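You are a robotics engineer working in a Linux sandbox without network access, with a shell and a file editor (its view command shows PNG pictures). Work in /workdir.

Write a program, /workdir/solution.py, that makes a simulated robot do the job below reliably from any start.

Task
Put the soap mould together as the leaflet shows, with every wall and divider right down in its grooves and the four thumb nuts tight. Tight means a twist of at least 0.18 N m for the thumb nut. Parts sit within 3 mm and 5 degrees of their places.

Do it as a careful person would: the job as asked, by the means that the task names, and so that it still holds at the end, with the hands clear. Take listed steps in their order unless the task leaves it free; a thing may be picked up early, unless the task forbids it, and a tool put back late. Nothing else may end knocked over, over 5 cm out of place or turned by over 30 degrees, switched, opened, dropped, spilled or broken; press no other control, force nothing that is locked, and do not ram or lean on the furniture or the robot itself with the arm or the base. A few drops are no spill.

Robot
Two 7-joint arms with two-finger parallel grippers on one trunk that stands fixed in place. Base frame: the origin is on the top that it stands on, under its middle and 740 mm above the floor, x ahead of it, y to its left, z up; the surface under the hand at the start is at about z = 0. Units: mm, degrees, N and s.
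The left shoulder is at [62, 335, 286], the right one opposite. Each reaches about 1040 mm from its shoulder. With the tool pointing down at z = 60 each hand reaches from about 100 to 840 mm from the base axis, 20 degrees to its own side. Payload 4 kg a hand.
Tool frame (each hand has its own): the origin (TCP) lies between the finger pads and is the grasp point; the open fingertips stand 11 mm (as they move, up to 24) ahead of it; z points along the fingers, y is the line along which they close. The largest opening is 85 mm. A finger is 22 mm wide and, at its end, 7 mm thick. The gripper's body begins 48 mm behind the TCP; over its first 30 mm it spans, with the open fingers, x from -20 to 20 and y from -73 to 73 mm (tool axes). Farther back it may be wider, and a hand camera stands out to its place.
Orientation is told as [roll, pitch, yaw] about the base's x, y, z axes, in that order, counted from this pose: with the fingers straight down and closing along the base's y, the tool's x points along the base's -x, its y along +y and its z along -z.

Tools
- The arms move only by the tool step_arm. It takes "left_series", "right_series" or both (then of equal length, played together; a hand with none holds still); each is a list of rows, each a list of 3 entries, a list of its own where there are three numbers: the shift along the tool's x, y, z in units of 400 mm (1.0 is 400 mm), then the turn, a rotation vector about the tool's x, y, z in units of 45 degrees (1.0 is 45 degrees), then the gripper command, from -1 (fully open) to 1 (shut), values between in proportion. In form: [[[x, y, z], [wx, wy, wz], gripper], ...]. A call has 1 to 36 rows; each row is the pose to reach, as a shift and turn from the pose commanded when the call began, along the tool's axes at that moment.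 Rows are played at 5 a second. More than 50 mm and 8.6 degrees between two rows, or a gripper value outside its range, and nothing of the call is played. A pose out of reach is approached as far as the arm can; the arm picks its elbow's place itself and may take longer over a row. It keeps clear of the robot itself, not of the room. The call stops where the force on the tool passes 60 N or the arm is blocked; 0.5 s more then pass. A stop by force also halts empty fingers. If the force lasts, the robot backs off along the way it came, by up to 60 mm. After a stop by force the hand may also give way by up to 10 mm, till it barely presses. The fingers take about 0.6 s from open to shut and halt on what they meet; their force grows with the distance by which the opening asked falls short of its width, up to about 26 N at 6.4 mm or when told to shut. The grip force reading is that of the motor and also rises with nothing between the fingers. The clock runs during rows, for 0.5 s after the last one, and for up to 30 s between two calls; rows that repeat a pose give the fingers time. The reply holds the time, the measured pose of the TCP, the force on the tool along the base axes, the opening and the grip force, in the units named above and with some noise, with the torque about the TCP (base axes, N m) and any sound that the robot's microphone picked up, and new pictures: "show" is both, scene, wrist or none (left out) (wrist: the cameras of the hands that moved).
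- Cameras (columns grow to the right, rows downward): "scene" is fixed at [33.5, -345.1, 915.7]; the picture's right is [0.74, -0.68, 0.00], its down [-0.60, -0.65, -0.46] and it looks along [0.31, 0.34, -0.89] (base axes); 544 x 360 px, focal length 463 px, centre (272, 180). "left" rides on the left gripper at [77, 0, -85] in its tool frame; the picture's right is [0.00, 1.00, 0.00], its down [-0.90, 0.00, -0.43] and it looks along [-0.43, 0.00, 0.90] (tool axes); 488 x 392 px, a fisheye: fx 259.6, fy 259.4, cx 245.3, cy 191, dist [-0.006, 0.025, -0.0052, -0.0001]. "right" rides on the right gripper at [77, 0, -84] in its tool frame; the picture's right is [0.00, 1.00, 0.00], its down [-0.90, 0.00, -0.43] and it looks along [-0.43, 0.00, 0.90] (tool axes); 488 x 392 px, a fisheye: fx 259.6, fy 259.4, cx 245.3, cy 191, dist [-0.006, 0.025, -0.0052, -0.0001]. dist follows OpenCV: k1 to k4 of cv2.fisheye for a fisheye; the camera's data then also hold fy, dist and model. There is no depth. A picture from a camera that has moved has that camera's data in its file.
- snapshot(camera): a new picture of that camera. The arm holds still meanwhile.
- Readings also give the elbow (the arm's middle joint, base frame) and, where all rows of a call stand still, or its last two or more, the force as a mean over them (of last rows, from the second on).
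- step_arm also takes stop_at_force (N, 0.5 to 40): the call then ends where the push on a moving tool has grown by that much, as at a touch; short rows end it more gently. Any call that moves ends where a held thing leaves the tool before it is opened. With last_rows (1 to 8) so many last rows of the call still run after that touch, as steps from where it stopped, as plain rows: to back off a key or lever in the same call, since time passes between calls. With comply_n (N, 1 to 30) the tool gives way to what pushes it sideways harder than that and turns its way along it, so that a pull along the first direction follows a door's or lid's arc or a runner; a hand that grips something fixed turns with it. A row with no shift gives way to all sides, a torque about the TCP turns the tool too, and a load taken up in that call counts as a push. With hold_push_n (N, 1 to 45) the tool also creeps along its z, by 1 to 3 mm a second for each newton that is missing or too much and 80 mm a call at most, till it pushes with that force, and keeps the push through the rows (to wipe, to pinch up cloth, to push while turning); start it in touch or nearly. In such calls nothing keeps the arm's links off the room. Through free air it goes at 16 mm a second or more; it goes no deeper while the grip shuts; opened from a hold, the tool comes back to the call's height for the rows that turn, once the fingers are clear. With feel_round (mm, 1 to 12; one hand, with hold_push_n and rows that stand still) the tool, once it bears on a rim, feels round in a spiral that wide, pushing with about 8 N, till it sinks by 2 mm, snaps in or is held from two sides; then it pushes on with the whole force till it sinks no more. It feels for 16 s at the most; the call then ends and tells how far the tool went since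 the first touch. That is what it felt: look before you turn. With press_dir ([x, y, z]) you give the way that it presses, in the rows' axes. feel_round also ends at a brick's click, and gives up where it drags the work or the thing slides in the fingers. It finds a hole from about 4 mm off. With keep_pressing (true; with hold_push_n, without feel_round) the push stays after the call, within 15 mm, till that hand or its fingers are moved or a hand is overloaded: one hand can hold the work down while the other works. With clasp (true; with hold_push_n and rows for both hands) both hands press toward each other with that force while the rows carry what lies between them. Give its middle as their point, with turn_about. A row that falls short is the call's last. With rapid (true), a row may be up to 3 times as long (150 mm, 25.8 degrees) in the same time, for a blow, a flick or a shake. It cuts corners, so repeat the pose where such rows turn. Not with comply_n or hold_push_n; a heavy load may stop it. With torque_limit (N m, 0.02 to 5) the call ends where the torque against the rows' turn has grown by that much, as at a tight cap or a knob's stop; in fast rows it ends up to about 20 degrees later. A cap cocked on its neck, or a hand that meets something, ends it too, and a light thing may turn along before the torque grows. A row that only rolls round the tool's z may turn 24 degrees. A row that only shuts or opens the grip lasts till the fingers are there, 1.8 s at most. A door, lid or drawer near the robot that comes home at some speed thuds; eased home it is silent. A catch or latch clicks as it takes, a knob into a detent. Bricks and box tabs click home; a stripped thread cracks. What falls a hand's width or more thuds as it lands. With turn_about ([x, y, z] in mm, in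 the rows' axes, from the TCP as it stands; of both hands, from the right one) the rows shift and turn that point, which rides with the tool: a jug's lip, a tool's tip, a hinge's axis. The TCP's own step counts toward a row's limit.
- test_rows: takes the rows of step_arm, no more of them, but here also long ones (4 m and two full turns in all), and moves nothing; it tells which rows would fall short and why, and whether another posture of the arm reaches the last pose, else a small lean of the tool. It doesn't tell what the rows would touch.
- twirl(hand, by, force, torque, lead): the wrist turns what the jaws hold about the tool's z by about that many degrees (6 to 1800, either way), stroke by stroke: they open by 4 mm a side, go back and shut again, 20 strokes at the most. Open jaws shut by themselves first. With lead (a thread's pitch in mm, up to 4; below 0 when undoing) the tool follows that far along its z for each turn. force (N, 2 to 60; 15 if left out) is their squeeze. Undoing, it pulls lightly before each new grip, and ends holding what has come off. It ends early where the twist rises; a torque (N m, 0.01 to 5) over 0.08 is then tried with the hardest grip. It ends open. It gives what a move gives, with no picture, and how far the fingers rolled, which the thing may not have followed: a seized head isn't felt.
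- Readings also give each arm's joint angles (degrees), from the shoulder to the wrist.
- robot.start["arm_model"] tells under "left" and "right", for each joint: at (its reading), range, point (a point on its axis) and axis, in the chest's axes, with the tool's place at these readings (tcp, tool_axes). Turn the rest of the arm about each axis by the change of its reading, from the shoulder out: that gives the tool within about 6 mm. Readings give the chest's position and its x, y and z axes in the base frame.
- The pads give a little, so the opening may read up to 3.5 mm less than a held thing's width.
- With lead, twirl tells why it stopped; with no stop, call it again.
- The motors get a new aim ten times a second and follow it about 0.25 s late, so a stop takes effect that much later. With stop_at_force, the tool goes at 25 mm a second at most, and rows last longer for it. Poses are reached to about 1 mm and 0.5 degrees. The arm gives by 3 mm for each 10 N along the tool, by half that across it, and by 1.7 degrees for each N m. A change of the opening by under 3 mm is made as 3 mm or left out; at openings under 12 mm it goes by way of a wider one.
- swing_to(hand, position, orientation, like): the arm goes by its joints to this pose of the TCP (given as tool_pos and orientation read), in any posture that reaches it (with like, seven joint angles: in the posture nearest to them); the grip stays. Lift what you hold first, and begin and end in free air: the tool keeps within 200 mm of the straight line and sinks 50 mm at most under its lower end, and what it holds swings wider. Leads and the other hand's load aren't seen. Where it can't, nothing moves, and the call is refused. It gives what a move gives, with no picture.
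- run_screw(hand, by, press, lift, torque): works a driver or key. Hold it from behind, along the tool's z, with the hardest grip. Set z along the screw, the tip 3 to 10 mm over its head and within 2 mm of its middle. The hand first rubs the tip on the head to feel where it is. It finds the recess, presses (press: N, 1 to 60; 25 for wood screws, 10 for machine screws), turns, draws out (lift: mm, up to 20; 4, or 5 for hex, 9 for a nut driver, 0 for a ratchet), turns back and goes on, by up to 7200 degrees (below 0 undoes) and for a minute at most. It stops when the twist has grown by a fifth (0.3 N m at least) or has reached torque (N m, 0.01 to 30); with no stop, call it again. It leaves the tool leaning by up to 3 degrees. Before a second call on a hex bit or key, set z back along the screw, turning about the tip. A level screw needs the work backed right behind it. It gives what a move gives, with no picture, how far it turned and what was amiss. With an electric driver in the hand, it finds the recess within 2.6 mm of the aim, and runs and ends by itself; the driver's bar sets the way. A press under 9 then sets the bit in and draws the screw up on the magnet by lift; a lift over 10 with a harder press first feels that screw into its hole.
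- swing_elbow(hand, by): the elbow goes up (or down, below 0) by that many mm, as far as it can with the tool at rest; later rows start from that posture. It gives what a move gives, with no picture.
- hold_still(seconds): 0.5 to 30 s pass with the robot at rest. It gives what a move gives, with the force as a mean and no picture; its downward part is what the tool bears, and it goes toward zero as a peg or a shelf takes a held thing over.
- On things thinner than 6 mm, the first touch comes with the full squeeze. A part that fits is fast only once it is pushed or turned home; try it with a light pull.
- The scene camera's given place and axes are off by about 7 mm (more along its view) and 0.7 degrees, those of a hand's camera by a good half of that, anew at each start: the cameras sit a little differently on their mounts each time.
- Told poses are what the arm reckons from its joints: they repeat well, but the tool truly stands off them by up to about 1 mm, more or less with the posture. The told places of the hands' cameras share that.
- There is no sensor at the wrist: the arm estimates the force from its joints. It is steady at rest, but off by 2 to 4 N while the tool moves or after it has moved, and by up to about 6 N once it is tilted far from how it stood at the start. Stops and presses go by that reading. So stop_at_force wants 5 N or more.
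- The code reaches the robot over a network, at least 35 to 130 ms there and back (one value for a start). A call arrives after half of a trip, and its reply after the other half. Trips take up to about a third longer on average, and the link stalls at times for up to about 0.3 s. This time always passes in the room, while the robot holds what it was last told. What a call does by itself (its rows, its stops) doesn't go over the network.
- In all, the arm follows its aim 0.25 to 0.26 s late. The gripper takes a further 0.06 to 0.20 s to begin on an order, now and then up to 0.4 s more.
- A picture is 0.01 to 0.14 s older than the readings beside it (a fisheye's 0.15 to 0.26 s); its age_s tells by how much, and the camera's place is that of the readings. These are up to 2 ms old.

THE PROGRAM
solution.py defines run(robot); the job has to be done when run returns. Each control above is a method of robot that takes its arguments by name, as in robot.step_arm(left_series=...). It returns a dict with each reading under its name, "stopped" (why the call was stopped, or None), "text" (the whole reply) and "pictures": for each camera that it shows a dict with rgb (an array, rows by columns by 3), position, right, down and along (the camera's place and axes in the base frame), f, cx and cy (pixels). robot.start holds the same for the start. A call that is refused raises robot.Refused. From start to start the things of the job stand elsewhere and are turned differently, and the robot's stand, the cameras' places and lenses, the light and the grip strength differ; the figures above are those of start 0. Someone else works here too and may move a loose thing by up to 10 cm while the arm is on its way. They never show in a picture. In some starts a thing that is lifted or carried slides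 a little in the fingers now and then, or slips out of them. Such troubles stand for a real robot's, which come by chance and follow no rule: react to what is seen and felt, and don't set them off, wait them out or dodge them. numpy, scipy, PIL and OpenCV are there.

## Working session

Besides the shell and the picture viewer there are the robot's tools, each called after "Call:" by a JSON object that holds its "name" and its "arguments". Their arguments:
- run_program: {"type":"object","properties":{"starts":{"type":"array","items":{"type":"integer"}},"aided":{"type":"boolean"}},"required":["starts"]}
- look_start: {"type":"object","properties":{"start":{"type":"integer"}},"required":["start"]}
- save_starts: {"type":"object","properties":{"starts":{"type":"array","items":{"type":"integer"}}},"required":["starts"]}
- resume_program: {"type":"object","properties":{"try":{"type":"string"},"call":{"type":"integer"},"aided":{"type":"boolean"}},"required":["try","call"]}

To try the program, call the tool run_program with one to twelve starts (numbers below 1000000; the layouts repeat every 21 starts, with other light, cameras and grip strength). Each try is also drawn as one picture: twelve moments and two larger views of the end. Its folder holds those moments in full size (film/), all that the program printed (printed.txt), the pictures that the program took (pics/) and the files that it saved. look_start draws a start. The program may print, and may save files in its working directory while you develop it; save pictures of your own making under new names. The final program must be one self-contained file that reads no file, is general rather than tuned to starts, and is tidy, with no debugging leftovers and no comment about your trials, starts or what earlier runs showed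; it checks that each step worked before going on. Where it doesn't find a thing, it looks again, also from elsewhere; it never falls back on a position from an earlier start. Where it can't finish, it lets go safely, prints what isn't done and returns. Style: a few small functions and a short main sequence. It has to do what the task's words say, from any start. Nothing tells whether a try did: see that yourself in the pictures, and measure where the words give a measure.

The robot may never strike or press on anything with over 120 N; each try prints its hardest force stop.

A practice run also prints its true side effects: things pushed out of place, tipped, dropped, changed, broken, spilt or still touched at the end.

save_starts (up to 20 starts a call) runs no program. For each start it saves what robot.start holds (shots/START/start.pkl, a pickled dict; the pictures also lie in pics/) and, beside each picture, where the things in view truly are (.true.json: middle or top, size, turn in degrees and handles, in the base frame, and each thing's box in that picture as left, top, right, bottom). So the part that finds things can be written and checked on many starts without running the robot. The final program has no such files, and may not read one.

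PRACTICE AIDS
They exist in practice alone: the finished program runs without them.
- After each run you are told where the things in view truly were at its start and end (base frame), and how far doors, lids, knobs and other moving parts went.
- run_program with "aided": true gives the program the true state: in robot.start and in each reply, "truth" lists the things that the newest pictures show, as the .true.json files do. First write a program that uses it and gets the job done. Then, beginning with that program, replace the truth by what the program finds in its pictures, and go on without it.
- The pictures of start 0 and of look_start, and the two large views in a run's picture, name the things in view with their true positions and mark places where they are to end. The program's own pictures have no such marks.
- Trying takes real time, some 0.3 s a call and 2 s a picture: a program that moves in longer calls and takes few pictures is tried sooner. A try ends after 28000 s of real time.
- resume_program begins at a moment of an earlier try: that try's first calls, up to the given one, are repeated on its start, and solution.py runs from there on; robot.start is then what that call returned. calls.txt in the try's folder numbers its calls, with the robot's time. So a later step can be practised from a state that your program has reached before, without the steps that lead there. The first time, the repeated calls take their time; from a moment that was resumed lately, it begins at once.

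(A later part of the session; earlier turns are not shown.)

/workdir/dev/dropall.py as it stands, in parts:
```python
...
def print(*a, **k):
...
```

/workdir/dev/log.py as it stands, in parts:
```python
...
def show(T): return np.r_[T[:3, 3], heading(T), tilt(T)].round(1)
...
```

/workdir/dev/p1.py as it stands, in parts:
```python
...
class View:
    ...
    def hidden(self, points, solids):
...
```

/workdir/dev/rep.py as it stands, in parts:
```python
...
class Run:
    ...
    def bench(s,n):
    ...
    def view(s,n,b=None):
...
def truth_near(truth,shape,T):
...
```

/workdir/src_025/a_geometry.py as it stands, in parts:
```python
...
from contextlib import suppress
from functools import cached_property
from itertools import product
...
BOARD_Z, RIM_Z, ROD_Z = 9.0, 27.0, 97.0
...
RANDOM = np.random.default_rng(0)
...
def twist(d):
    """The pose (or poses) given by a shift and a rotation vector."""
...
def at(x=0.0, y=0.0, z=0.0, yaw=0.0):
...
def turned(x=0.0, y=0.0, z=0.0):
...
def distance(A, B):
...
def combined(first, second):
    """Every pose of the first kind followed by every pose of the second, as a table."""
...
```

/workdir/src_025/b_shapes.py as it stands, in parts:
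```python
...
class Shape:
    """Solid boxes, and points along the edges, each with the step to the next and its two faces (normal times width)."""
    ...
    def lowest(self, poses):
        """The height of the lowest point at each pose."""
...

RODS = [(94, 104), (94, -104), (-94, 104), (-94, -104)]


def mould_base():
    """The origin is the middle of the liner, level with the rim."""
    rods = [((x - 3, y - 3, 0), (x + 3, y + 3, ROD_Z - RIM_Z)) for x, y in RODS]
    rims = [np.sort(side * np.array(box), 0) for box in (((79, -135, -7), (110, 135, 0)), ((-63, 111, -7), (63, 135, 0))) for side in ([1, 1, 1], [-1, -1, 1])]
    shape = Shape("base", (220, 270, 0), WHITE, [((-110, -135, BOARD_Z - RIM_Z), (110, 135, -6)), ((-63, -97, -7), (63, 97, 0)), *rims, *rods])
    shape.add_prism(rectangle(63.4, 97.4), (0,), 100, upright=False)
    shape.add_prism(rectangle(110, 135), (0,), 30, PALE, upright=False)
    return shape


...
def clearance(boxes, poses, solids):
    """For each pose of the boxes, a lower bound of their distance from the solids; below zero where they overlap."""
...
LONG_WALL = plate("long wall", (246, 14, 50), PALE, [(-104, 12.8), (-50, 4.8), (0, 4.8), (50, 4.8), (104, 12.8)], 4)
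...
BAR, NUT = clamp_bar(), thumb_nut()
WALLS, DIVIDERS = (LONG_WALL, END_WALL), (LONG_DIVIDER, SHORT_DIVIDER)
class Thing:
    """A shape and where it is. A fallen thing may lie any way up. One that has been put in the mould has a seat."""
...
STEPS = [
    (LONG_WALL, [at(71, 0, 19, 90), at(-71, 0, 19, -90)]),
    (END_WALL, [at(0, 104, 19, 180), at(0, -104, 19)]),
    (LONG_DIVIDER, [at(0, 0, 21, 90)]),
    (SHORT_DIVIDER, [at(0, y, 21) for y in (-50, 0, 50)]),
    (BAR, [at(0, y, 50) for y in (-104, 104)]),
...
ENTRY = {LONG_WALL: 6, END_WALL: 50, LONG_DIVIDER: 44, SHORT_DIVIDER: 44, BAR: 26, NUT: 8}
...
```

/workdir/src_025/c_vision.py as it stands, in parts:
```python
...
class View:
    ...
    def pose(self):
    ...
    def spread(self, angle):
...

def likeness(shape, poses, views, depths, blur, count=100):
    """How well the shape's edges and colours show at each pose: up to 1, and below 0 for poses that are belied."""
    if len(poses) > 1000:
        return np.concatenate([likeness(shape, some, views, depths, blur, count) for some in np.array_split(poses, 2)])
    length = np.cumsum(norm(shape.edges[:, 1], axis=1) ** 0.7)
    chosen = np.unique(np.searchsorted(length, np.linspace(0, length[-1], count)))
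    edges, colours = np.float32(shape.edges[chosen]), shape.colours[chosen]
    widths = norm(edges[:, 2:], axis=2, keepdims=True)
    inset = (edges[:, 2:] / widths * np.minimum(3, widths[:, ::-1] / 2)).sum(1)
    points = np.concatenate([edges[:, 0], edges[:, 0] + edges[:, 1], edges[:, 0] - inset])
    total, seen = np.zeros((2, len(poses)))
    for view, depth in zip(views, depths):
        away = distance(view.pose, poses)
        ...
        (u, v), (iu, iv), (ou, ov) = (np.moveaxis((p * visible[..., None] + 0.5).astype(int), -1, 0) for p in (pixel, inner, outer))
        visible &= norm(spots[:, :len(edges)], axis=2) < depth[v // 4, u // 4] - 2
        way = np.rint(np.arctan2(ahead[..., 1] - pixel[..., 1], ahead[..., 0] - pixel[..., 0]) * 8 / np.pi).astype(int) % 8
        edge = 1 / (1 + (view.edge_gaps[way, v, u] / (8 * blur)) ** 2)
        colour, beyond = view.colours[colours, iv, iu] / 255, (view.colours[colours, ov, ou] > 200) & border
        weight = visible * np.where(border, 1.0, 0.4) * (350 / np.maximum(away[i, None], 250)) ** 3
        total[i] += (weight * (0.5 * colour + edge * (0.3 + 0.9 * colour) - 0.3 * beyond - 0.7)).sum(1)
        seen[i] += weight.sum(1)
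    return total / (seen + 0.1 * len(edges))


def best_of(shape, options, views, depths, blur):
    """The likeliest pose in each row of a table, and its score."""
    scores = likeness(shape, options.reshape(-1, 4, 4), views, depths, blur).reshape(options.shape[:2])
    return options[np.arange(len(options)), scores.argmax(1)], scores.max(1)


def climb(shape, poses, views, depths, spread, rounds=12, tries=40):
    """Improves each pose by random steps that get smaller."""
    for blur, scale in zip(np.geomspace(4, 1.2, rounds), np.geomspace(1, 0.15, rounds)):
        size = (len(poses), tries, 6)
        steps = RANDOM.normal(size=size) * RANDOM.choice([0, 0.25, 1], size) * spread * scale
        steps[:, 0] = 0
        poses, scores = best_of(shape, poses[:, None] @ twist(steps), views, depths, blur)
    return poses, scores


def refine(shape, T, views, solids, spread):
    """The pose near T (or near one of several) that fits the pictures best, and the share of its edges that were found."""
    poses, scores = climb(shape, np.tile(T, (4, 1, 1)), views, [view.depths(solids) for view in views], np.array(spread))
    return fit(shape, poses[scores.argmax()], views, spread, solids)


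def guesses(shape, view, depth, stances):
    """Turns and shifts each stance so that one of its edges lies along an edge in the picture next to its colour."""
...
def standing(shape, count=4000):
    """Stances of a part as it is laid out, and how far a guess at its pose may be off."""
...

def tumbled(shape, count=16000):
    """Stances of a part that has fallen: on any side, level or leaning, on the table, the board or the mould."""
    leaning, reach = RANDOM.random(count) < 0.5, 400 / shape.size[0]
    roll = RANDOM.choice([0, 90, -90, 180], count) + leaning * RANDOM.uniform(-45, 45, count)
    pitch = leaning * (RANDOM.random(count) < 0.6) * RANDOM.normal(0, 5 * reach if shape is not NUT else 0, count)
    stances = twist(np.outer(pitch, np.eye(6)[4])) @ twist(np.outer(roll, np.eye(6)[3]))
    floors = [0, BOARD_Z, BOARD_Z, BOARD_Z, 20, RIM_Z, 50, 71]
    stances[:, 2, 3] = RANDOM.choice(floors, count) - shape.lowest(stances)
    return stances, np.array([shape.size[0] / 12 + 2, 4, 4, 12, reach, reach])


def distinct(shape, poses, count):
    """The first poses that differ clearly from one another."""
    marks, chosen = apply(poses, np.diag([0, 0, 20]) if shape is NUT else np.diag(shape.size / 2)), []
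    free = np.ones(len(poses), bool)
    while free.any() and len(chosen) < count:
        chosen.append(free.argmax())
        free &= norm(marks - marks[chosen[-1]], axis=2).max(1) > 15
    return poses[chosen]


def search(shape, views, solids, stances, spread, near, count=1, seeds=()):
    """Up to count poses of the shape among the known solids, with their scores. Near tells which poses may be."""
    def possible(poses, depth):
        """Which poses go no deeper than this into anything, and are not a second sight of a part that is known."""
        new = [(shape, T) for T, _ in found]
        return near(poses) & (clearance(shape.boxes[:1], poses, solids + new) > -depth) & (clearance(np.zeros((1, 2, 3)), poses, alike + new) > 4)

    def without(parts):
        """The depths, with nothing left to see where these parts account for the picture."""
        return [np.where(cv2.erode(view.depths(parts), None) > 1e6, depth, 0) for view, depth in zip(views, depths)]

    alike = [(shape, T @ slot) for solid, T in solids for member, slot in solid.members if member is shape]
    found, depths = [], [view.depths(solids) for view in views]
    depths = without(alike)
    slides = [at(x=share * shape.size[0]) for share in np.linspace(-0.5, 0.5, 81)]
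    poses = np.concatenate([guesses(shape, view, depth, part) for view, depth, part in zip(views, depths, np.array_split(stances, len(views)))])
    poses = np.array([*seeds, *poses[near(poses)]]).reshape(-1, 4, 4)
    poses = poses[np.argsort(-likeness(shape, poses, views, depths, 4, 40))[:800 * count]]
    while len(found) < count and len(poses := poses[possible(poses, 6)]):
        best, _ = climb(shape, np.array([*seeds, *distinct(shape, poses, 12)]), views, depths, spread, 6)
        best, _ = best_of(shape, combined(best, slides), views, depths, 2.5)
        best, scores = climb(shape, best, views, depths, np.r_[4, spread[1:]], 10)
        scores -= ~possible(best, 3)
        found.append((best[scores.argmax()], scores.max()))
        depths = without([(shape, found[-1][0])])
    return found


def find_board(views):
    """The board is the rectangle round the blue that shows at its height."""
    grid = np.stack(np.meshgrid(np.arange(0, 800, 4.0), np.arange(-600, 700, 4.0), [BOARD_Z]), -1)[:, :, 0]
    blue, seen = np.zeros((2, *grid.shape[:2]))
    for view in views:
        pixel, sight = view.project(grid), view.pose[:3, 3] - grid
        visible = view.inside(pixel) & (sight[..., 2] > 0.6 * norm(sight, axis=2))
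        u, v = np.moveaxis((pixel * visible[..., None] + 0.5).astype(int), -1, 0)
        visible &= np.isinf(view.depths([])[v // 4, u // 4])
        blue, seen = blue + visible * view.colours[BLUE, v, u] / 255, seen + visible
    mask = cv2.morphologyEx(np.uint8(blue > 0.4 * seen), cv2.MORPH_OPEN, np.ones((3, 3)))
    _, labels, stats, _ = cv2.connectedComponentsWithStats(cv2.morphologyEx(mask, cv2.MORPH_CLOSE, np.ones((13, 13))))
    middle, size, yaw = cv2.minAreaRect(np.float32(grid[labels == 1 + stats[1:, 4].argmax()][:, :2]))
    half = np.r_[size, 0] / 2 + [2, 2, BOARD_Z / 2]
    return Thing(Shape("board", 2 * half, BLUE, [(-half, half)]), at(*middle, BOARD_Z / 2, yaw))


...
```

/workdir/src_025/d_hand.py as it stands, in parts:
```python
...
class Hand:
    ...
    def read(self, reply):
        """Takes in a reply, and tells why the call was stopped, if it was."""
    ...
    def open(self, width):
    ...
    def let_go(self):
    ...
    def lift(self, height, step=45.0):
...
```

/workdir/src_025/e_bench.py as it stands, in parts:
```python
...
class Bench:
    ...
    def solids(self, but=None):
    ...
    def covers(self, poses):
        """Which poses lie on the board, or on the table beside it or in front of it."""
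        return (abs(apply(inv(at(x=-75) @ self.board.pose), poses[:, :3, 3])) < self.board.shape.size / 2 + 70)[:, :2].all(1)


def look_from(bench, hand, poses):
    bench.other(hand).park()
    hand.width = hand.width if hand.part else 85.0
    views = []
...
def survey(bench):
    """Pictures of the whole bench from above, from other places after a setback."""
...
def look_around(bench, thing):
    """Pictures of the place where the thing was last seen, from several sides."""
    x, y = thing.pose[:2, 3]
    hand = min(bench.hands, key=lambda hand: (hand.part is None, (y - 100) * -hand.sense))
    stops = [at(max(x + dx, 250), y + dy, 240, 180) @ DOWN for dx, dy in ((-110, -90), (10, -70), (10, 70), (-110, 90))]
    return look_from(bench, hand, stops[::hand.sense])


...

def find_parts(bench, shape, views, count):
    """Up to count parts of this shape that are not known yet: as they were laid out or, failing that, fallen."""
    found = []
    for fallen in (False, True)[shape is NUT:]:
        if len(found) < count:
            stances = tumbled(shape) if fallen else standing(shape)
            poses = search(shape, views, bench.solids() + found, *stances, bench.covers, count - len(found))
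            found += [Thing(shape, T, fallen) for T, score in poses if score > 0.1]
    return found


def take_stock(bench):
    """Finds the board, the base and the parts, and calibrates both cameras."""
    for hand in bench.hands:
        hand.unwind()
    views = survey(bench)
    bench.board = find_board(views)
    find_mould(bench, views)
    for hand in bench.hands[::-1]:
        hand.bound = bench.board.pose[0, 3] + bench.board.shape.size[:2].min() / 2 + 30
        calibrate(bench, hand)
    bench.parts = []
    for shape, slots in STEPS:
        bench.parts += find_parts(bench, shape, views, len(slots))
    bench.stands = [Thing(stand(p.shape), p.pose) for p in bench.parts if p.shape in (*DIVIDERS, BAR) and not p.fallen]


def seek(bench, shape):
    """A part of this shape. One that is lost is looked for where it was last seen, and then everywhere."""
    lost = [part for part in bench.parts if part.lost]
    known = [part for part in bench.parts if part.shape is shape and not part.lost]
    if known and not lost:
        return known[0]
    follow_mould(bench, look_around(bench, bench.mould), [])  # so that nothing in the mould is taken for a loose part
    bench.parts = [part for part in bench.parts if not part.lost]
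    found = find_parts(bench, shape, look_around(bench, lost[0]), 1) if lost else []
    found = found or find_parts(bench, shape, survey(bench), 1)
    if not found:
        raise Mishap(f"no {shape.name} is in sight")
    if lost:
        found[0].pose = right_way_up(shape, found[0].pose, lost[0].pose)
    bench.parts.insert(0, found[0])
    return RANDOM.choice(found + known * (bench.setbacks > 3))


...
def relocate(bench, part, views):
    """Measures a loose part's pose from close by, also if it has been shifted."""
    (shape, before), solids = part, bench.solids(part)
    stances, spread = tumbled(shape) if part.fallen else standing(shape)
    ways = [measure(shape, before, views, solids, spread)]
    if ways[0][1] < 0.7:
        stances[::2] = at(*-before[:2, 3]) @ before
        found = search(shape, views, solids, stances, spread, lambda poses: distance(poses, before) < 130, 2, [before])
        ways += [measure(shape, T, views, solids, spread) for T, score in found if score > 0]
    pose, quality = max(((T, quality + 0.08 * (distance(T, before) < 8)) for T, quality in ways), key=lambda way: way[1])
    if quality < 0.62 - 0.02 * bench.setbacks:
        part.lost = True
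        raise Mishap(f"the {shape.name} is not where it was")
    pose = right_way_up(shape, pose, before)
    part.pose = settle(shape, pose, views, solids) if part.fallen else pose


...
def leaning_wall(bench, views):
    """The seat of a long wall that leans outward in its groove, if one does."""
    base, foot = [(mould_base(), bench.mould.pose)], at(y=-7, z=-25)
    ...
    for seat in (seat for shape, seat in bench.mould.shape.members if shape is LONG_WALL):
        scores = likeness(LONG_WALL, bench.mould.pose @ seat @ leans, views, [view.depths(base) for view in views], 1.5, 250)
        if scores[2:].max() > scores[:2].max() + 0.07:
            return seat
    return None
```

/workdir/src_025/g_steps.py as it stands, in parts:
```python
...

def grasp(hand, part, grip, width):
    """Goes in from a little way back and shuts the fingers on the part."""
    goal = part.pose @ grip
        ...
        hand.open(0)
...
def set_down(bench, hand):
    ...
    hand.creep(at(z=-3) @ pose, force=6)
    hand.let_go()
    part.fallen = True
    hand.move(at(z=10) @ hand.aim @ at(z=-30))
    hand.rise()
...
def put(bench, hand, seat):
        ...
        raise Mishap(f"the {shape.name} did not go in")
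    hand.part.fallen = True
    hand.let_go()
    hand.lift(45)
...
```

```bash
cd /workdir && python3 - <<'E'
import re
def sub(f,a,b,n=1):
    s=open(f).read(); assert s.count(a)>=1,(f,a); assert n!=1 or s.count(a)==1,(f,a,s.count(a)); open(f,'w').write(s.replace(a,b))
A,B,C,E,G='src/a_geometry.py','src/b_shapes.py','src/c_vision.py','src/e_bench.py','src/g_steps.py'
sub(A,"from functools import cached_property","from functools import cached_property, partial")
sub(C,'''def likeness(shape, poses, views, depths, blur, count=100):
    """How well the shape's edges and colours show at each pose: up to 1, and below 0 for poses that are belied."""
    if len(poses) > 1000:
        return np.concatenate([likeness(shape, some, views, depths, blur, count) for some in np.array_split(poses, 2)])
''','''def likeness(shape, views, depths, poses, blur, count=100, wary=False):
    """How well the shape's edges and colours show at each pose: up to 1, and below 0 if belied or, when wary, mostly hidden."""
    if len(poses) > 1000:
        return np.concatenate([likeness(shape, views, depths, some, blur, count, wary) for some in np.array_split(poses, 2)])
''')
sub(C,"    return total / (seen + 0.1 * len(edges))","    return (total - 0.2 * wary * len(edges)) / (seen + (0.5 if wary else 0.1) * len(edges))")
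sub(C,"def best_of(shape, options, views, depths, blur):","def best_of(rate, options, blur):")
sub(C,"likeness(shape, options.reshape(-1, 4, 4), views, depths, blur)","rate(options.reshape(-1, 4, 4), blur)")
sub(C,"def climb(shape, poses, views, depths, spread, rounds=12, tries=40):","def climb(rate, poses, spread, rounds=12, tries=40):")
sub(C,"best_of(shape, poses[:, None] @ twist(steps), views, depths, blur)","best_of(rate, poses[:, None] @ twist(steps), blur)")
sub(C,"""    poses, scores = climb(shape, np.tile(T, (4, 1, 1)), views, [view.depths(solids) for view in views], np.array(spread))
""","""    rate = partial(likeness, shape, views, [view.depths(solids) for view in views])
    poses, scores = climb(rate, np.tile(T, (4, 1, 1)), np.array(spread))
""")
s=open(C).read()
i,j=s.index('def tumbled'),s.index('def distinct')
s=s[:i]+'''def tumbled(shape, count=60000):
    """Stances of a part that has fallen: on any side, level or leaning, on the table, the board or the mould."""
    length = shape.size[0]
    leaning, steepest = RANDOM.random(count) < 0.6, np.degrees(np.arcsin(min(1, 120 / length)))
    roll = RANDOM.choice([0, 90, -90, 180], count) + leaning * RANDOM.uniform(-45, 45, count)
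    pitches = [0, RANDOM.uniform(-steepest, steepest, count), 90 * (length < 150)]
    pitch = np.choose(RANDOM.choice(3, count, p=[0.25, 0.65, 0.1]), pitches) * leaning * (shape is not NUT)
    stances = twist(np.outer(pitch, np.eye(6)[4])) @ twist(np.outer(roll, np.eye(6)[3]))
    floors = [0, BOARD_Z, BOARD_Z, BOARD_Z, 20, RIM_Z, RIM_Z, 50, 71]
    stances[:, 2, 3] = RANDOM.choice(floors, count) - shape.lowest(stances)
    return stances, np.array([length / 12 + 2, 4, 4, 12, 400 / length, 400 / length])


def afloat(shape, poses, solids):
    """For each pose, how many of the part's two halves have nothing to rest on."""
    half = np.array([[(0, -0.5, -0.5), (0.5, 0.5, 0.5)]]) * shape.size
    gaps = [[clearance(half, at(z=-sink) @ poses @ turned(z=yaw), solids) for sink in (0, 10)] for yaw in (0, 180)]
    return sum(sunk > np.minimum(here, 0) - 2 for here, sunk in gaps)


'''+s[j:]
i,j=s.index('def search'),s.index('def find_board')
s=s[:i]+'''def against(view, depth, backdrop):
    """The depths, with nothing left to see but where the backdrop is what shows."""
    return np.where(cv2.erode(np.uint8(view.depths(backdrop) < depth + 0.5), None), depth, 0)


def search(shape, views, solids, stances, spread, near, count=1, seeds=(), fallen=False, backdrop=None):
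    """Up to count poses of the shape among the known solids, with their scores. Near tells which poses may be."""
    def possible(poses, depth):
        """Which poses go no deeper than this into anything, and are not a second sight of a part that is known."""
        new = [(shape, T) for T, _ in found]
        return near(poses) & (clearance(shape.boxes[:1], poses, solids + new) > -depth) & (clearance(np.zeros((1, 2, 3)), poses, alike + new) > 4)

    def without(parts):
        """The depths, with nothing left to see where these parts account for the picture."""
        return [np.where(cv2.erode(view.depths(parts), None) > 1e6, depth, 0) for view, depth in zip(views, depths)]

    def rate(poses, blur, count=100):
        return likeness(shape, views, depths, poses, blur, count, fallen)

    def doubt(poses):
        return 0.2 * afloat(shape, poses, solids) if fallen else np.zeros(len(poses))

    alike = [(shape, T @ slot) for solid, T in solids for member, slot in solid.members if member is shape]
    found, depths = [], [against(view, view.depths(solids), backdrop) if backdrop else view.depths(solids) for view in views]
    depths = without(alike)
    slides = [at(x=share * shape.size[0]) for share in np.linspace(-0.5, 0.5, 81)]
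    poses = np.concatenate([guesses(shape, view, depth, part) for view, depth, part in zip(views, depths, np.array_split(stances, len(views)))])
    poses = np.array([*seeds, *poses[near(poses)]]).reshape(-1, 4, 4)
    poses = poses[np.argsort(-rate(poses, 4, 40))[:(1600 if fallen else 800) * count]]
    poses = poses[np.argsort(doubt(poses) > 0.3, kind="stable")]
    while len(found) < count and len(poses := poses[possible(poses, 6)]):
        best, scores = climb(rate, np.array([*seeds, *distinct(shape, poses, 60 if fallen else 12)]), spread, 6)
        best = best[np.argsort(doubt(best) + ~possible(best, 6) - scores)[:12 + len(seeds)]]
        best, scores = climb(rate, best_of(rate, combined(best, slides), 2.5)[0], np.r_[4, spread[1:]], 10)
        scores -= doubt(best) + ~possible(best, 3)
        found.append((best[scores.argmax()], scores.max()))
        depths = without([(shape, found[-1][0])])
    return found


'''+s[j:]
open(C,'w').write(s)
sub(E,"likeness(LONG_WALL, bench.mould.pose @ seat @ leans, views, [view.depths(base) for view in views], 1.5, 250)","likeness(LONG_WALL, views, [view.depths(base) for view in views], bench.mould.pose @ seat @ leans, 1.5, 250)")
sub(E,"at(max(x + dx, 250), y + dy, 240, 180)","at(np.clip(x + dx, 250, hand.bound - 30), y + dy, 240, 180)")
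E
grep -n "likeness\|climb(\|best_of(\|search(" src/*.py dev/log.py dev/rep.py dev/fake.py; cat dev/rep.py dev/fake.py dev/mkbench.py
```

```text
src/c_vision.py:156:def likeness(shape, views, depths, poses, blur, count=100, wary=False):
src/c_vision.py:159:        return np.concatenate([likeness(shape, views, depths, some, blur, count, wary) for some in np.array_split(poses, 2)])
src/c_vision.py:188:def best_of(rate, options, blur):
src/c_vision.py:194:def climb(rate, poses, spread, rounds=12, tries=40):
src/c_vision.py:200:        poses, scores = best_of(rate, poses[:, None] @ twist(steps), blur)
src/c_vision.py:206:    rate = partial(likeness, shape, views, [view.depths(solids) for view in views])
src/c_vision.py:207:    poses, scores = climb(rate, np.tile(T, (4, 1, 1)), np.array(spread))
src/c_vision.py:270:def search(shape, views, solids, stances, spread, near, count=1, seeds=(), fallen=False, backdrop=None):
src/c_vision.py:282:        return likeness(shape, views, depths, poses, blur, count, fallen)
src/c_vision.py:296:        best, scores = climb(rate, np.array([*seeds, *distinct(shape, poses, 60 if fallen else 12)]), spread, 6)
src/c_vision.py:298:        best, scores = climb(rate, best_of(rate, combined(best, slides), 2.5)[0], np.r_[4, spread[1:]], 10)
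src/e_bench.py:56:    found = search(mould.shape, views, [], np.tile(at(z=RIM_Z), (3000, 1, 1)), spread, bench.covers)
src/e_bench.py:104:            poses = search(shape, views, bench.solids() + found, *stances, bench.covers, count - len(found))
src/e_bench.py:174:        found = search(shape, views, solids, stances, spread, lambda poses: distance(poses, before) < 130, 2, [before])
src/e_bench.py:197:        scores = likeness(LONG_WALL, views, [view.depths(base) for view in views], bench.mould.pose @ seat @ leans, 1.5, 250)
"""Loads a logged run for offline work."""
import sys,pickle,time,glob,types
sys.path.insert(0,'/workdir/dev')
for f in sorted(glob.glob('/workdir/src/[a-z]_*.py')): exec(compile(open(f).read(),f,'exec'))
_src=open('/workdir/dev/log.py').read(); exec(_src[:_src.index('class Proxy')])
from sheet import sheet
from calls import load
class Run:
    def __init__(s,name):
        s.name=name; s.log=load(name); s.views={l['n']:l for l in s.log if l['kind']=='view'}; s.calls={l['n']:l for l in s.log if l['kind']=='call'}
    def bench(s,n):
        b=Bench.__new__(Bench); b.mould=Thing(mould_base(),None); b.setbacks=0; b.nuts=[]; b.hands=[Hand.__new__(Hand),Hand.__new__(Hand)]
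        st=s.views[n]['state']
        if st['board'] is None: st=dict(st,board=(np.array([860,300,9.]),np.eye(4)))
        restore(b,st); r=s.calls[n]['reply']
        for h,side,k in zip(b.hands,('left','right'),(1,-1)):
            h.side,h.sense=side,k; h.shoulder=np.array([62,335*k,286.]); p,h.part=h.part,None; h.read(r); h.part=p
        return b
    def view(s,n,b=None):
        l=s.views[n]; b=b or s.bench(n); h=b.hands[l['side']=='right']; h.opening=l['opening']
        pic=dict(l['pic']); pic['rgb']=cv2.imdecode(pic['rgb'],1); v=View(pic,h); v.n=n; v.truth=l['truth']; v.tag=l['tag']; return v
def truth_near(truth,shape,T):
    c=[t for t in truth if t['name']==(shape.name if shape.name!='base' else 'mould base')]
    return min(c,key=lambda t:norm(np.array(t['centre'])-T[:3,3])) if c else None
def draw(v,items,scale=1,solids=(),crop=None):
    im=cv2.resize(v.rgb[...,::-1],None,fx=scale,fy=scale,interpolation=cv2.INTER_CUBIC); P=[]
    for s,T in items:
        m=match(s,T,v,1.5,solids); p=v.project(apply(T,m[0])); P+=list(p)
        for q,f,n,st in zip(p,m[1],m[2],m[4]):
            cv2.circle(im,tuple(np.int32((q+.5)*scale)),1 if scale>1 else 0,(0,255,0) if abs((q-f)@n)<.8 and st>.5 else (0,0,255),-1)
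    if crop:
        c=np.int32(np.mean(P,0)*scale); h=crop*scale//2; c=np.clip(c,h,np.array(im.shape[1::-1])-h); im=im[c[1]-h:c[1]+h,c[0]-h:c[0]+h].copy()
    cv2.putText(im,str(v.n),(5,18),0,0.6,(0,0,255),2)
    return im
"""Planner-only dry run: kinematics without physics, truth instead of vision."""
import sys,pickle,time,glob,json,collections
for f in sorted(glob.glob('/workdir/src/[a-z]_*.py')): exec(compile(open(f).read(),f,'exec'))
np.set_printoptions(suppress=True,linewidth=200,precision=1)
KIND={s.name:s for s in (LONG_WALL,END_WALL,LONG_DIVIDER,SHORT_DIVIDER,BAR,NUT)}
def truth_pose(t):
    yaw=t.get('yaw',0)+(90 if t['name'] in('clamp bar','mould base') else 0)
    if t['name']=='mould base': return at(*t['centre'][:2],RIM_Z,(yaw+90)%180-90)
    if t['name']=='thumb nut' and t['tilt']>30: return at(*t['centre'])@turned(y=-t['tilt'])
    return at(*t['centre'],yaw)
def show(T): return np.r_[T[:3,3],heading(T),tilt(T)].round(0)
class Fake:
    class Refused(Exception): pass
    def __init__(s,n):
        s.start=pickle.load(open(f'/workdir/shots/{n}/start.pkl','rb')); s.r=dict(s.start); s.t=0; s.want={}
        s.truth=json.load(open(f'/workdir/shots/{n}/pics/000_scene.true.json'))['things']
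    def pose(s,side):
        T=at(*s.r[side+'_tool_pos']); T[:3,:3]=Rotation.from_euler('xyz',s.r[side+'_orientation'],degrees=True).as_matrix()@DOWN[:3,:3]; return T
    def step_arm(s,**k):
        for side in('left','right'):
            rows=k.get(side+'_series')
            if not rows: continue
            T0=s.pose(side); last=T0
            assert len(rows)<=36
            for a,b,g in rows:
                T=T0@twist(np.r_[np.array(a)*400,np.array(b)*45]); d=untwist(inv(last)@T); last=T
                assert norm(d[:3])<50 and norm(d[3:])<8.6,(d,)
                assert -1<=g<=1
            s.r[side+'_tool_pos']=T[:3,3].tolist(); s.r[side+'_orientation']=Rotation.from_matrix(T[:3,:3]@DOWN[:3,:3]).as_euler('xyz',degrees=True).tolist()
            w=(1-g)*42.5; s.r[side+'_width']=max(w,s.want.get(side,0)); s.t+=len(rows)*.2+.7
        s.r['stopped']=None; return dict(s.r)
    def swing_to(s,**k): return dict(s.r)
    def test_rows(s,**k): return {'text':'every row is in reach'}
    def twirl(s,**k): s.t+=30; return dict(s.r,stopped='torque asked for',**{'fingers rolled':600})
def take_stock(bench):
    r=bench.hands[0].robot
    m=[t for t in r.truth if t['name']=='mould base'][0]; bench.mould.pose=truth_pose(m)
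    ps=[t for t in r.truth if t['name'] in KIND and t['name']!='thumb nut']
    yaw=bench.mould.pose.copy(); yaw[:3,3]=0
    c=apply(inv(bench.mould.pose),[t['centre'] for t in ps]); mid=(c.min(0)+c.max(0))/2
    half=np.array([150,430,4.5]); P=bench.mould.pose@at(-20,mid[1],0); P[2,3]=4.5
    bench.board=Thing(Shape('board',2*half,BLUE,[(-half,half)]),P)
    bench.parts=[Thing(KIND[t['name']],truth_pose(t),t['name']=='thumb nut') for t in r.truth if t['name'] in KIND]
    bench.stands = [Thing(stand(p.shape), p.pose) for p in bench.parts if p.shape in (LONG_DIVIDER, SHORT_DIVIDER, BAR) and not p.fallen]
    for h in bench.hands: h.bound=P[0,3]+180
    print('parts',len(bench.parts))
Hand.look=lambda s:s.play([s.aim])
relocate=lambda *a:None
follow_mould=lambda *a:None
measure_grip=lambda *a:None
leaning_wall=lambda *a:None
def refine(shape,T,*a): return (at(z=-5*(shape is NUT))@T[0] if T.ndim==3 else T),1.0
_grasp=grasp
def grasp(hand,part,grip,width):
    hand.robot.want[hand.side]=width; print('  grasp',hand.side,part.shape.name,show(part.pose),'grip',untwist(grip@DOWN),'roll %.0f'%hand.roll(part.pose@grip),'tilt %.0f'%tilt(part.pose@grip@DOWN),'t %.0f'%hand.robot.t); _grasp(hand,part,grip,width)
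_let=Hand.let_go
def let(s): print('    let go',s.side,show(s.part.pose),'roll %.0f'%s.roll(s.pose),'tilt %.0f'%tilt(s.pose@DOWN)); s.robot.want[s.side]=0; _let(s)
Hand.let_go=let
CPU=collections.Counter()
def timed(name):
    f=globals()[name]
    def g(*a,**k):
        t=time.process_time()
        try: return f(*a,**k)
        finally: CPU[name]+=time.process_time()-t; CPU[name+'#']+=1
    globals()[name]=g
for n in 'choose_pick choose_seat choose_spot choose_meeting tighten'.split(): timed(n)
if __name__=='__main__':
    r=Fake(int(sys.argv[1])); run(r); print('t',r.t,{k:round(v,1) for k,v in CPU.items()})
"""Collects (run, shape, view numbers, truth) for searches that followed a drop."""
import re,glob,sys,pickle
exec(open('/workdir/dev/rep.py').read())
cases=[]
for d in sorted(glob.glob('/workdir/runs/025_*'))+['/workdir/runs/'+n for n in ('022_start150','021_start145','019_start115','019_start118')]:
    name=d.split('/')[-1]; r=Run(name); lines=open(d+'/diag.txt').read().split('\n'); pend=None
    for l in lines:
        m=re.match(r'\s*(\d+) .*FORCED DROP ([a-z ]+) \d',l) or re.match(r'\s*(\d+) .*MISHAP in \w+ the ([a-z ]+) slipped',l)
        if m: pend=m.group(2)
        m=re.match(r'\s*(\d+) .*-> search ([a-z ]+) \[(\d+), (\d+)\]',l)
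        if m and pend and m.group(2)==pend:
            ns=[n for n in r.views if int(m.group(3))<=n<=int(m.group(1))]
            if r.views[ns[0]]['tag']!='look_around': pend=None; continue
            b=r.bench(ns[-1]); shape=KIND[pend]
            known=[T@slot for solid,T in b.solids() for mem,slot in solid.members if mem is shape]
            tr={tuple(t['centre']):t for n in ns for t in r.views[n]['truth'] if t['name']==pend}
            tr=[t for t in tr.values() if all(norm(K[:3,3]-t['centre'])>12 for K in known)]
            print(name,pend,ns,[(t['centre'],t['yaw'],t['tilt']) for t in tr])
            if tr: cases.append(dict(run=name,shape=pend,ns=ns,truth=tr[-1],log=[r.views[n] for n in ns]+[r.calls[n] for n in ns]))
            pend=None
pickle.dump(cases,open('/workdir/dev/dropcases.pkl','wb'))
```

```bash
cd /workdir && python3 - <<'E'
def sub(f,a,b,n=1):
    s=open(f).read(); assert s.count(a)>=1,(f,a); assert n!=1 or s.count(a)==1,(f,a,s.count(a)); open(f,'w').write(s.replace(a,b))
A,B,C,E,G='src/a_geometry.py','src/b_shapes.py','src/c_vision.py','src/e_bench.py','src/g_steps.py'
sub(C,"seeds=(), fallen=False, backdrop=None):","seeds=(), backdrop=None):")
sub(C,"blur, count, fallen)","blur, count, wary)")
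sub(C,"afloat(shape, poses, solids) if fallen else","afloat(shape, poses, solids) if wary else")
sub(C,"""    alike = [(shape, T @ slot) for solid""","""    wary = spread[2] > 0 and shape is not NUT  # a plate that may lie anyhow is easily seen where it is not
    alike = [(shape, T @ slot) for solid""")
sub(C,"backdrop) if backdrop else view","backdrop) if wary and backdrop else view")
sub(C,"(1600 if fallen else 800)","(1600 if wary else 800)")
sub(C,"60 if fallen else 12","60 if wary else 12")
sub(B,"""RODS = [(94, 104), (94, -104), (-94, 104), (-94, -104)]
""","""RODS = [(94, 104), (94, -104), (-94, 104), (-94, -104)]
LINER = Shape("liner", boxes=[((-63, -97, -7), (63, 97, 0))])
""")
sub(B,"((-63, -97, -7), (63, 97, 0)), *rims","*LINER.boxes, *rims")
sub(E,'''< self.board.shape.size / 2 + 70)[:, :2].all(1)
''','''< self.board.shape.size / 2 + 70)[:, :2].all(1)

    def backdrop(self, shape):
        """What a fallen wall stands out against. Only now and then is it sought against other wood as well."""
        return [self.board, (LINER, self.mould.pose)] if shape in WALLS and self.setbacks % 3 < 2 else None
''')
s=open(E).read()
i,j=s.index('def find_parts'),s.index('def take_stock')
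s=s[:i]+'''def find_parts(bench, shape, views, count, ways, least=0.1):
    """Up to count parts of this shape that are not known yet, trying each way in which they may lie."""
    found = []
    for way in ways:
        if len(found) < count:
            poses = search(shape, views, bench.solids() + found, *way(shape), bench.covers, count - len(found), (), bench.backdrop(shape))
            found += [Thing(shape, T, way is tumbled) for T, score in poses if score > least]
    return found


'''+s[j:]
open(E,'w').write(s)
sub(E,"find_parts(bench, shape, views, len(slots))","find_parts(bench, shape, views, len(slots), [tumbled] if shape is NUT else [standing, tumbled])")
sub(E,"look_around(bench, lost[0]), 1) if lost","look_around(bench, lost[0]), 1, [tumbled]) if lost")
sub(E,"survey(bench), 1)\n","survey(bench), 1, [tumbled, standing], 0.1 - 0.04 * max(bench.setbacks - 1, 0))\n")
sub(E,"""    bench.parts.insert(0, found[0])
""","""    found[0].fallen = True
    bench.parts.insert(0, found[0])
""")
sub(E,"""lambda poses: distance(poses, before) < 130, 2, [before])""","""lambda T: (distance(T, before) < 130) & bench.covers(T), 2, [before], bench.backdrop(shape))""")
sub(G,"""            grasp(hand, part, grip, width)
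            hand.lift(ENTRY""","""            part.fallen = True  # once touched, it may come to lie anyhow
            grasp(hand, part, grip, width)
            hand.lift(ENTRY""")
sub(G,"""    hand.let_go()
    part.fallen = True
""","""    hand.let_go()
""")
sub(G,"""    hand.part.fallen = True
""","")
E
mv /tmp/over.py /tmp/over_proto.py
sed -i 's/^    return max(\[f for st in (standing(shape),tumbled(shape)).*/    return max(search(shape,vs,b.solids(),*tumbled(shape),b.covers,1,(),b.backdrop(shape))+[(np.eye(4),-9)],key=lambda f:f[1])/' dev/bench.py
time python3 dev/bench.py 1
```

```text
0 153 long wall [377.0, 269.0, 34.0] 90 | 1(0.29)
1 153 end wall [451.0, -123.0, 34.0] 0 | 0(0.40)
2 153 short divider [375.0, 337.0, 30.0] 0 | 2(0.45)
3 153 short divider [327.0, -137.0, 30.0] 0 | 2(0.53)
4 153 clamp bar [378.0, -164.0, 15.0] 0 | 2(0.57)
5 153 clamp bar [385.0, -46.0, 15.0] 0 | 1(0.63)
6 154 end wall [396.0, 217.0, 75.0] 22 | !!80(-0.04)[474 224  94   6  19]
7 154 long divider [381.0, 173.0, 56.0] 92 | 1(0.65)
8 154 short divider [398.0, 21.0, 71.0] 22 | 1(0.44)
9 154 clamp bar [373.0, -195.0, 27.0] 0 | 1(0.49)
10 155 long wall [301.0, 211.0, 69.0] 9 | 0(0.26)
11 155 end wall [396.0, 131.0, 95.0] 90 | 1(-0.20)
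12 155 long divider [358.0, 165.0, 73.0] 15 | 1(0.28)
13 155 short divider [372.0, 199.0, 93.0] 56 | 2(0.32)
14 156 end wall [435.0, -52.0, 15.0] 90 | 1(0.49)
15 156 clamp bar [387.0, -49.0, 15.0] 0 | 3(0.60)
16 157 end wall [391.0, -77.0, 34.0] 0 | 1(0.37)
17 157 end wall [390.0, 115.0, 95.0] 90 | !!45(-0.23)[434 122 103   1   1]
18 157 long divider [335.0, 329.0, 11.0] 90 | 3(0.59)
19 157 short divider [315.0, 421.0, 42.0] 0 | 1(0.50)
20 157 short divider [395.0, -133.0, 30.0] 0 | 3(0.46)
21 157 clamp bar [325.0, -98.0, 15.0] 0 | 1(0.59)
22 158 long wall [351.0, 278.0, 55.0] 77 | 1(0.32)
23 159 long wall [360.0, 219.0, 52.0] 0 | 1(0.40)
24 159 end wall [334.0, -40.0, 34.0] 0 | 1(0.14)
25 159 long divider [387.0, 199.0, 61.0] 99 | 1(0.65)
26 159 short divider [356.0, -42.0, 30.0] 0 | 3(0.43)
27 159 clamp bar [382.0, -39.0, 15.0] 0 | 3(0.53)
28 160 long wall [379.0, 292.0, 26.0] 63 | 1(0.51)
29 160 long wall [379.0, 370.0, 34.0] 0 | 2(0.33)
30 160 long wall [353.0, 211.0, 52.0] 0 | 0(0.44)
31 160 long divider [432.0, 312.0, 20.0] 63 | 2(0.51)
32 160 short divider [390.0, 302.0, 11.0] 90 | 3(0.61)
33 160 clamp bar [380.0, -37.0, 15.0] 0 | 3(0.59)
34 150 short divider [330.0, -30.0, 11.0] 90 | 3(0.62)
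35 145 short divider [448.0, -199.0, 30.0] 0 | 2(0.48)
36 145 short divider [328.0, -90.0, 11.0] 90 | 3(0.64)
37 115 clamp bar [309.0, -315.0, 25.0] 0 | 1(0.50)
38 118 clamp bar [358.0, -375.0, 6.0] 0 | 1(0.45)
good 36 false 0 of 39 cpu 5.0
real	1m41.651s
user	3m16.650s
sys	0m0.747s
```

```bash
cd /workdir && python3 - <<'E'
import re,glob,numpy as np,collections
# quality of relocate's first measure against its true error
rows=[]
for d in sorted(glob.glob('runs/02[0-9]_*')+glob.glob('runs/019_*')):
    try: L=open(d+'/diag.txt').read().split('\n')
    except: continue
    qs=[]
    for l in L:
        m=re.search(r'-> refine ([a-z ]+) \[.*?\] q ([\d.]+)',l)
        if m: qs.append((m.group(1),float(m.group(2))))
        m=re.search(r'-> relocate .*TRUE d=\[(.*?)\]',l)
        if m and qs:
            e=np.linalg.norm([float(x) for x in m.group(1).split()]); rows.append((qs[-1][0],max(q for _,q in qs[-3:] if _==qs[-1][0]),e,d[5:]))
        if 'refine' not in l and 'search' not in l: qs=[]
for k in sorted(set(r[0] for r in rows)):
    g=sorted(r[1] for r in rows if r[0]==k and r[2]<5); b=[(r[1],round(r[2]),r[3]) for r in rows if r[0]==k and r[2]>=5]
    print(k,len(g),g[:8],'BAD',sorted(b)[::-1][:12])
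E
```

```text
clamp bar 72 [0.67, 0.67, 0.71, 0.71, 0.72, 0.73, 0.73, 0.75] BAD [(0.55, 11, '025_start156'), (0.54, 13, '025_start156'), (0.51, 14, '025_start160'), (0.49, 11, '025_start160'), (0.48, 11, '025_start159'), (0.47, 14, '025_start160'), (0.46, 14, '025_start159'), (0.45, 10, '025_start156'), (0.43, 10, '025_start156'), (0.4, 10, '025_start157'), (0.39, 10, '025_start153'), (0.36, 10, '025_start157')]
end wall 83 [0.72, 0.76, 0.76, 0.77, 0.77, 0.79, 0.79, 0.8] BAD [(0.63, 117, '025_start154'), (0.59, 90, '025_start157'), (0.58, 123, '025_start154'), (0.58, 122, '025_start154'), (0.57, 99, '025_start157'), (0.57, 96, '025_start157'), (0.53, 130, '025_start154'), (0.52, 122, '025_start157'), (0.49, 61, '025_start157'), (0.48, 88, '025_start157'), (0.47, 97, '025_start157')]
long divider 44 [0.69, 0.71, 0.71, 0.73, 0.73, 0.73, 0.74, 0.74] BAD []
long wall 83 [0.53, 0.54, 0.54, 0.57, 0.61, 0.73, 0.74, 0.74] BAD [(0.66, 284, '025_start158'), (0.6, 209, '025_start158'), (0.59, 163, '025_start158'), (0.58, 162, '025_start158'), (0.58, 50, '025_start155'), (0.54, 180, '025_start158'), (0.54, 132, '025_start158'), (0.53, 170, '025_start158'), (0.52, 169, '025_start158'), (0.46, 203, '025_start158'), (0.46, 172, '025_start158'), (0.45, 290, '025_start158')]
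short divider 156 [0.64, 0.66, 0.67, 0.7, 0.73, 0.74, 0.76, 0.77] BAD [(0.86, 40, '023_start150'), (0.62, 12, '025_start157')]
thumb nut 204 [0.61, 0.64, 0.7, 0.71, 0.73, 0.74, 0.76, 0.76] BAD [(0.74, 41, '021_start145')]
```

```bash
cd /workdir && sed -i 's/if quality < 0.62 - 0.02 \* bench.setbacks:/if quality < 0.62 - 0.02 * min(bench.setbacks, 6):/' src/e_bench.py && cat > dev/stock.py <<'E'
"""stock.py RUN...: the first search for the parts on logged surveys."""
import os; os.environ['OMP_NUM_THREADS']=os.environ['OPENBLAS_NUM_THREADS']='1'
exec(open('/workdir/dev/rep.py').read())
cv2.setNumThreads(1)
from multiprocessing import Pool
def one(name):
    r=Run(name); ns=[n for n in r.views if r.views[n]['tag']=='survey'][:10]
    first=[n for n in r.views if r.views[n]['state']['parts']][0]
    b=r.bench(first); b.parts=[]; b.stands=[]
    vs=[]
    for n in ns:
        l=r.views[n]; h=b.hands[l['side']=='right']; h.part=None; h.read(r.calls[n]['reply']); vs.append(r.view(n,b))
    truth=[t for v in vs for t in v.truth]; out=[]; t0=time.process_time()
    for shape,slots in STEPS:
        f=find_parts(b,shape,vs,len(slots),[tumbled] if shape is NUT else [standing,tumbled]); b.parts+=f
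        out.append('%d/%d:%s'%(len(f),len(slots),','.join('%.0f'%norm(np.array(truth_near(truth,shape,p.pose)['centre'])-p.pose[:3,3]) for p in f)))
    return name,out,'cpu %.0f'%(time.process_time()-t0)
with Pool(2) as p:
    for x in p.imap(one,sys.argv[1:]): print(*x)
E
time python3 dev/stock.py $(ls runs | grep -E '^02[12]_start' | head -20)
```

```text
021_start126 ['2/2:2,1', '2/2:0,0', '1/1:1', '3/3:1,0,1', '2/2:1,0', '4/4:0,0,0,7'] cpu 32
021_start129 ['2/2:1,1', '2/2:1,1', '1/1:1', '3/3:2,1,2', '2/2:2,2', '4/4:2,4,2,7'] cpu 29
021_start130 ['2/2:1,1', '2/2:1,1', '1/1:2', '3/3:2,1,0', '2/2:1,1', '4/4:1,1,2,0'] cpu 30
021_start135 ['2/2:1,300', '2/2:1,2', '1/1:1', '3/3:1,1,0', '2/2:0,0', '4/4:2,2,4,6'] cpu 33
021_start141 ['2/2:1,1', '2/2:0,1', '1/1:1', '3/3:1,1,0', '2/2:0,0', '4/4:1,0,1,0'] cpu 32
021_start142 ['2/2:1,1', '2/2:0,1', '1/1:1', '3/3:2,1,0', '2/2:1,0', '4/4:1,1,1,1'] cpu 32
021_start143 ['2/2:1,1', '2/2:1,1', '1/1:1', '3/3:1,1,1', '2/2:0,1', '4/4:1,2,1,1'] cpu 31
021_start144 ['2/2:1,1', '2/2:1,1', '1/1:1', '3/3:1,2,1', '2/2:1,1', '4/4:1,2,2,3'] cpu 30
021_start145 ['2/2:1,0', '2/2:1,1', '1/1:0', '3/3:1,1,1', '2/2:0,0', '4/4:0,1,0,1'] cpu 32
021_start146 ['2/2:0,0', '2/2:1,1', '1/1:0', '3/3:1,1,1', '2/2:0,1', '4/4:1,1,0,0'] cpu 31
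022_start130 ['2/2:2,1', '2/2:1,2', '1/1:1', '3/3:0,1,1', '2/2:1,1', '4/4:1,3,2,1'] cpu 30
022_start146 ['2/2:1,1', '2/2:0,1', '1/1:1', '3/3:1,0,1', '2/2:1,0', '4/4:2,1,1,1'] cpu 30
022_start147 ['2/2:1,1', '2/2:1,0', '1/1:1', '3/3:1,1,1', '2/2:0,1', '4/4:0,1,2,1'] cpu 32
022_start148 ['2/2:1,1', '2/2:1,1', '1/1:1', '3/3:2,1,1', '2/2:1,1', '4/4:1,1,1,2'] cpu 33
022_start149 ['2/2:2,0', '2/2:1,1', '1/1:1', '3/3:1,0,0', '2/2:1,0', '4/4:1,1,1,1'] cpu 34
022_start150 ['2/2:2,1', '2/2:0,1', '1/1:2', '3/3:1,0,1', '2/2:1,0', '4/4:2,2,2,2'] cpu 32
022_start151 ['2/2:1,0', '2/2:1,1', '1/1:1', '3/3:1,1,1', '2/2:1,0', '4/4:2,2,2,2'] cpu 33
022_start152 ['2/2:2,1', '2/2:1,1', '1/1:1', '3/3:1,1,1', '2/2:1,1', '4/4:2,2,2,2'] cpu 34
022_start165 ['2/2:1,1', '2/2:0,1', '1/1:1', '3/3:1,0,1', '2/2:0,1', '4/4:1,1,1,1'] cpu 33
022_start167 ['2/2:1,0', '2/2:0,1', '1/1:1', '3/3:1,1,0', '2/2:1,1', '4/4:2,2,1,2'] cpu 32
real	5m23.931s
user	10m36.702s
sys	0m1.652s
```

```bash
cd /workdir && cat > /tmp/st2.py <<'E'
import os; os.environ['OMP_NUM_THREADS']=os.environ['OPENBLAS_NUM_THREADS']='1'
exec(open('/workdir/dev/rep.py').read())
r=Run('021_start135'); ns=[n for n in r.views if r.views[n]['tag']=='survey'][:10]
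first=[n for n in r.views if r.views[n]['state']['parts']][0]
b=r.bench(first); print([show(p.pose) for p in b.parts[:2]]); b.parts=[]; b.stands=[]
vs=[]
for n in ns:
    l=r.views[n]; h=b.hands[l['side']=='right']; h.part=None; h.read(r.calls[n]['reply']); vs.append(r.view(n,b))
print({(tuple(t['centre']),t['yaw']) for v in vs for t in v.truth if t['name']=='long wall'})
for s in range(8):
    RANDOM=np.random.default_rng(s)
    print([(show(T),round(sc,2)) for T,sc in search(LONG_WALL,vs,b.solids(),*standing(LONG_WALL),b.covers,2)])
E
python3 /tmp/st2.py; grep -h "search long wall" runs/021_start135/diag.txt | head -3; grep -h -m1 "search long wall" runs/02[12]_*/diag.txt | sed 's/.*\] \[\(.*\)/\1/' | awk '{print $NF}' | tr '\n' ' '
```

```text
[array([380.3, 311.9,  34. ,  -0.6,   0. ]), array([380.7, 366.1,  34. ,  -0.6,   0. ])]
{((381.0, 311.0, 34.0), -1.0), ((381.0, 365.0, 34.0), -1.0)}
[(array([380.2, 312. ,  34. ,  -0.6,   0. ]), np.float64(0.38)), (array([381.1, 366.2,  34. ,  -0.4,   0. ]), np.float64(0.36))]
[(array([380.3, 312.1,  34. ,  -0.5,   0. ]), np.float64(0.37)), (array([381.1, 366.3,  34. ,  -0.4,   0. ]), np.float64(0.36))]
[(array([380.3, 311.9,  34. ,  -0.6,   0. ]), np.float64(0.37)), (array([380.8, 366.1,  34. ,  -0.5,   0. ]), np.float64(0.36))]
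[(array([380.3, 311.9,  34. ,  -0.6,   0. ]), np.float64(0.38)), (array([529.8,  50.8,  34. ,  89.9,   0. ]), np.float64(0.23))]
[(array([379.9, 312.1,  34. ,  -0.4,   0. ]), np.float64(0.37)), (array([530. ,  49.7,  34. ,  90. ,   0. ]), np.float64(0.24))]
[(array([380.2, 311.9,  34. ,  -0.6,   0. ]), np.float64(0.38)), (array([530. ,  49.7,  34. ,  89.9,   0. ]), np.float64(0.23))]
[(array([529.9,  50. ,  34. ,  89.9,   0. ]), np.float64(0.23)), (array([380.3, 312. ,  34. ,  -0.9,   0. ]), np.float64(0.37))]
[(array([380.8, 366.1,  34. ,  -0.5,   0. ]), np.float64(0.35)), (array([380.3, 311.8,  34. ,  -1.1,   0. ]), np.float64(0.38))]
  41   82.8    -> search long wall [5, 7] [380.3 311.9  34.   -0.6   0. ] 0.38 [380.7 366.1  34.   -0.6   0. ] 0.36 cpu 5.8
4.4 4.4 4.1 5.8 4.6 5.3 3.9 4.5 4.6 4.4 4.5 4.9 5.2 6.0 4.7 5.5 4.5 4.9 5.1 5.0 
```

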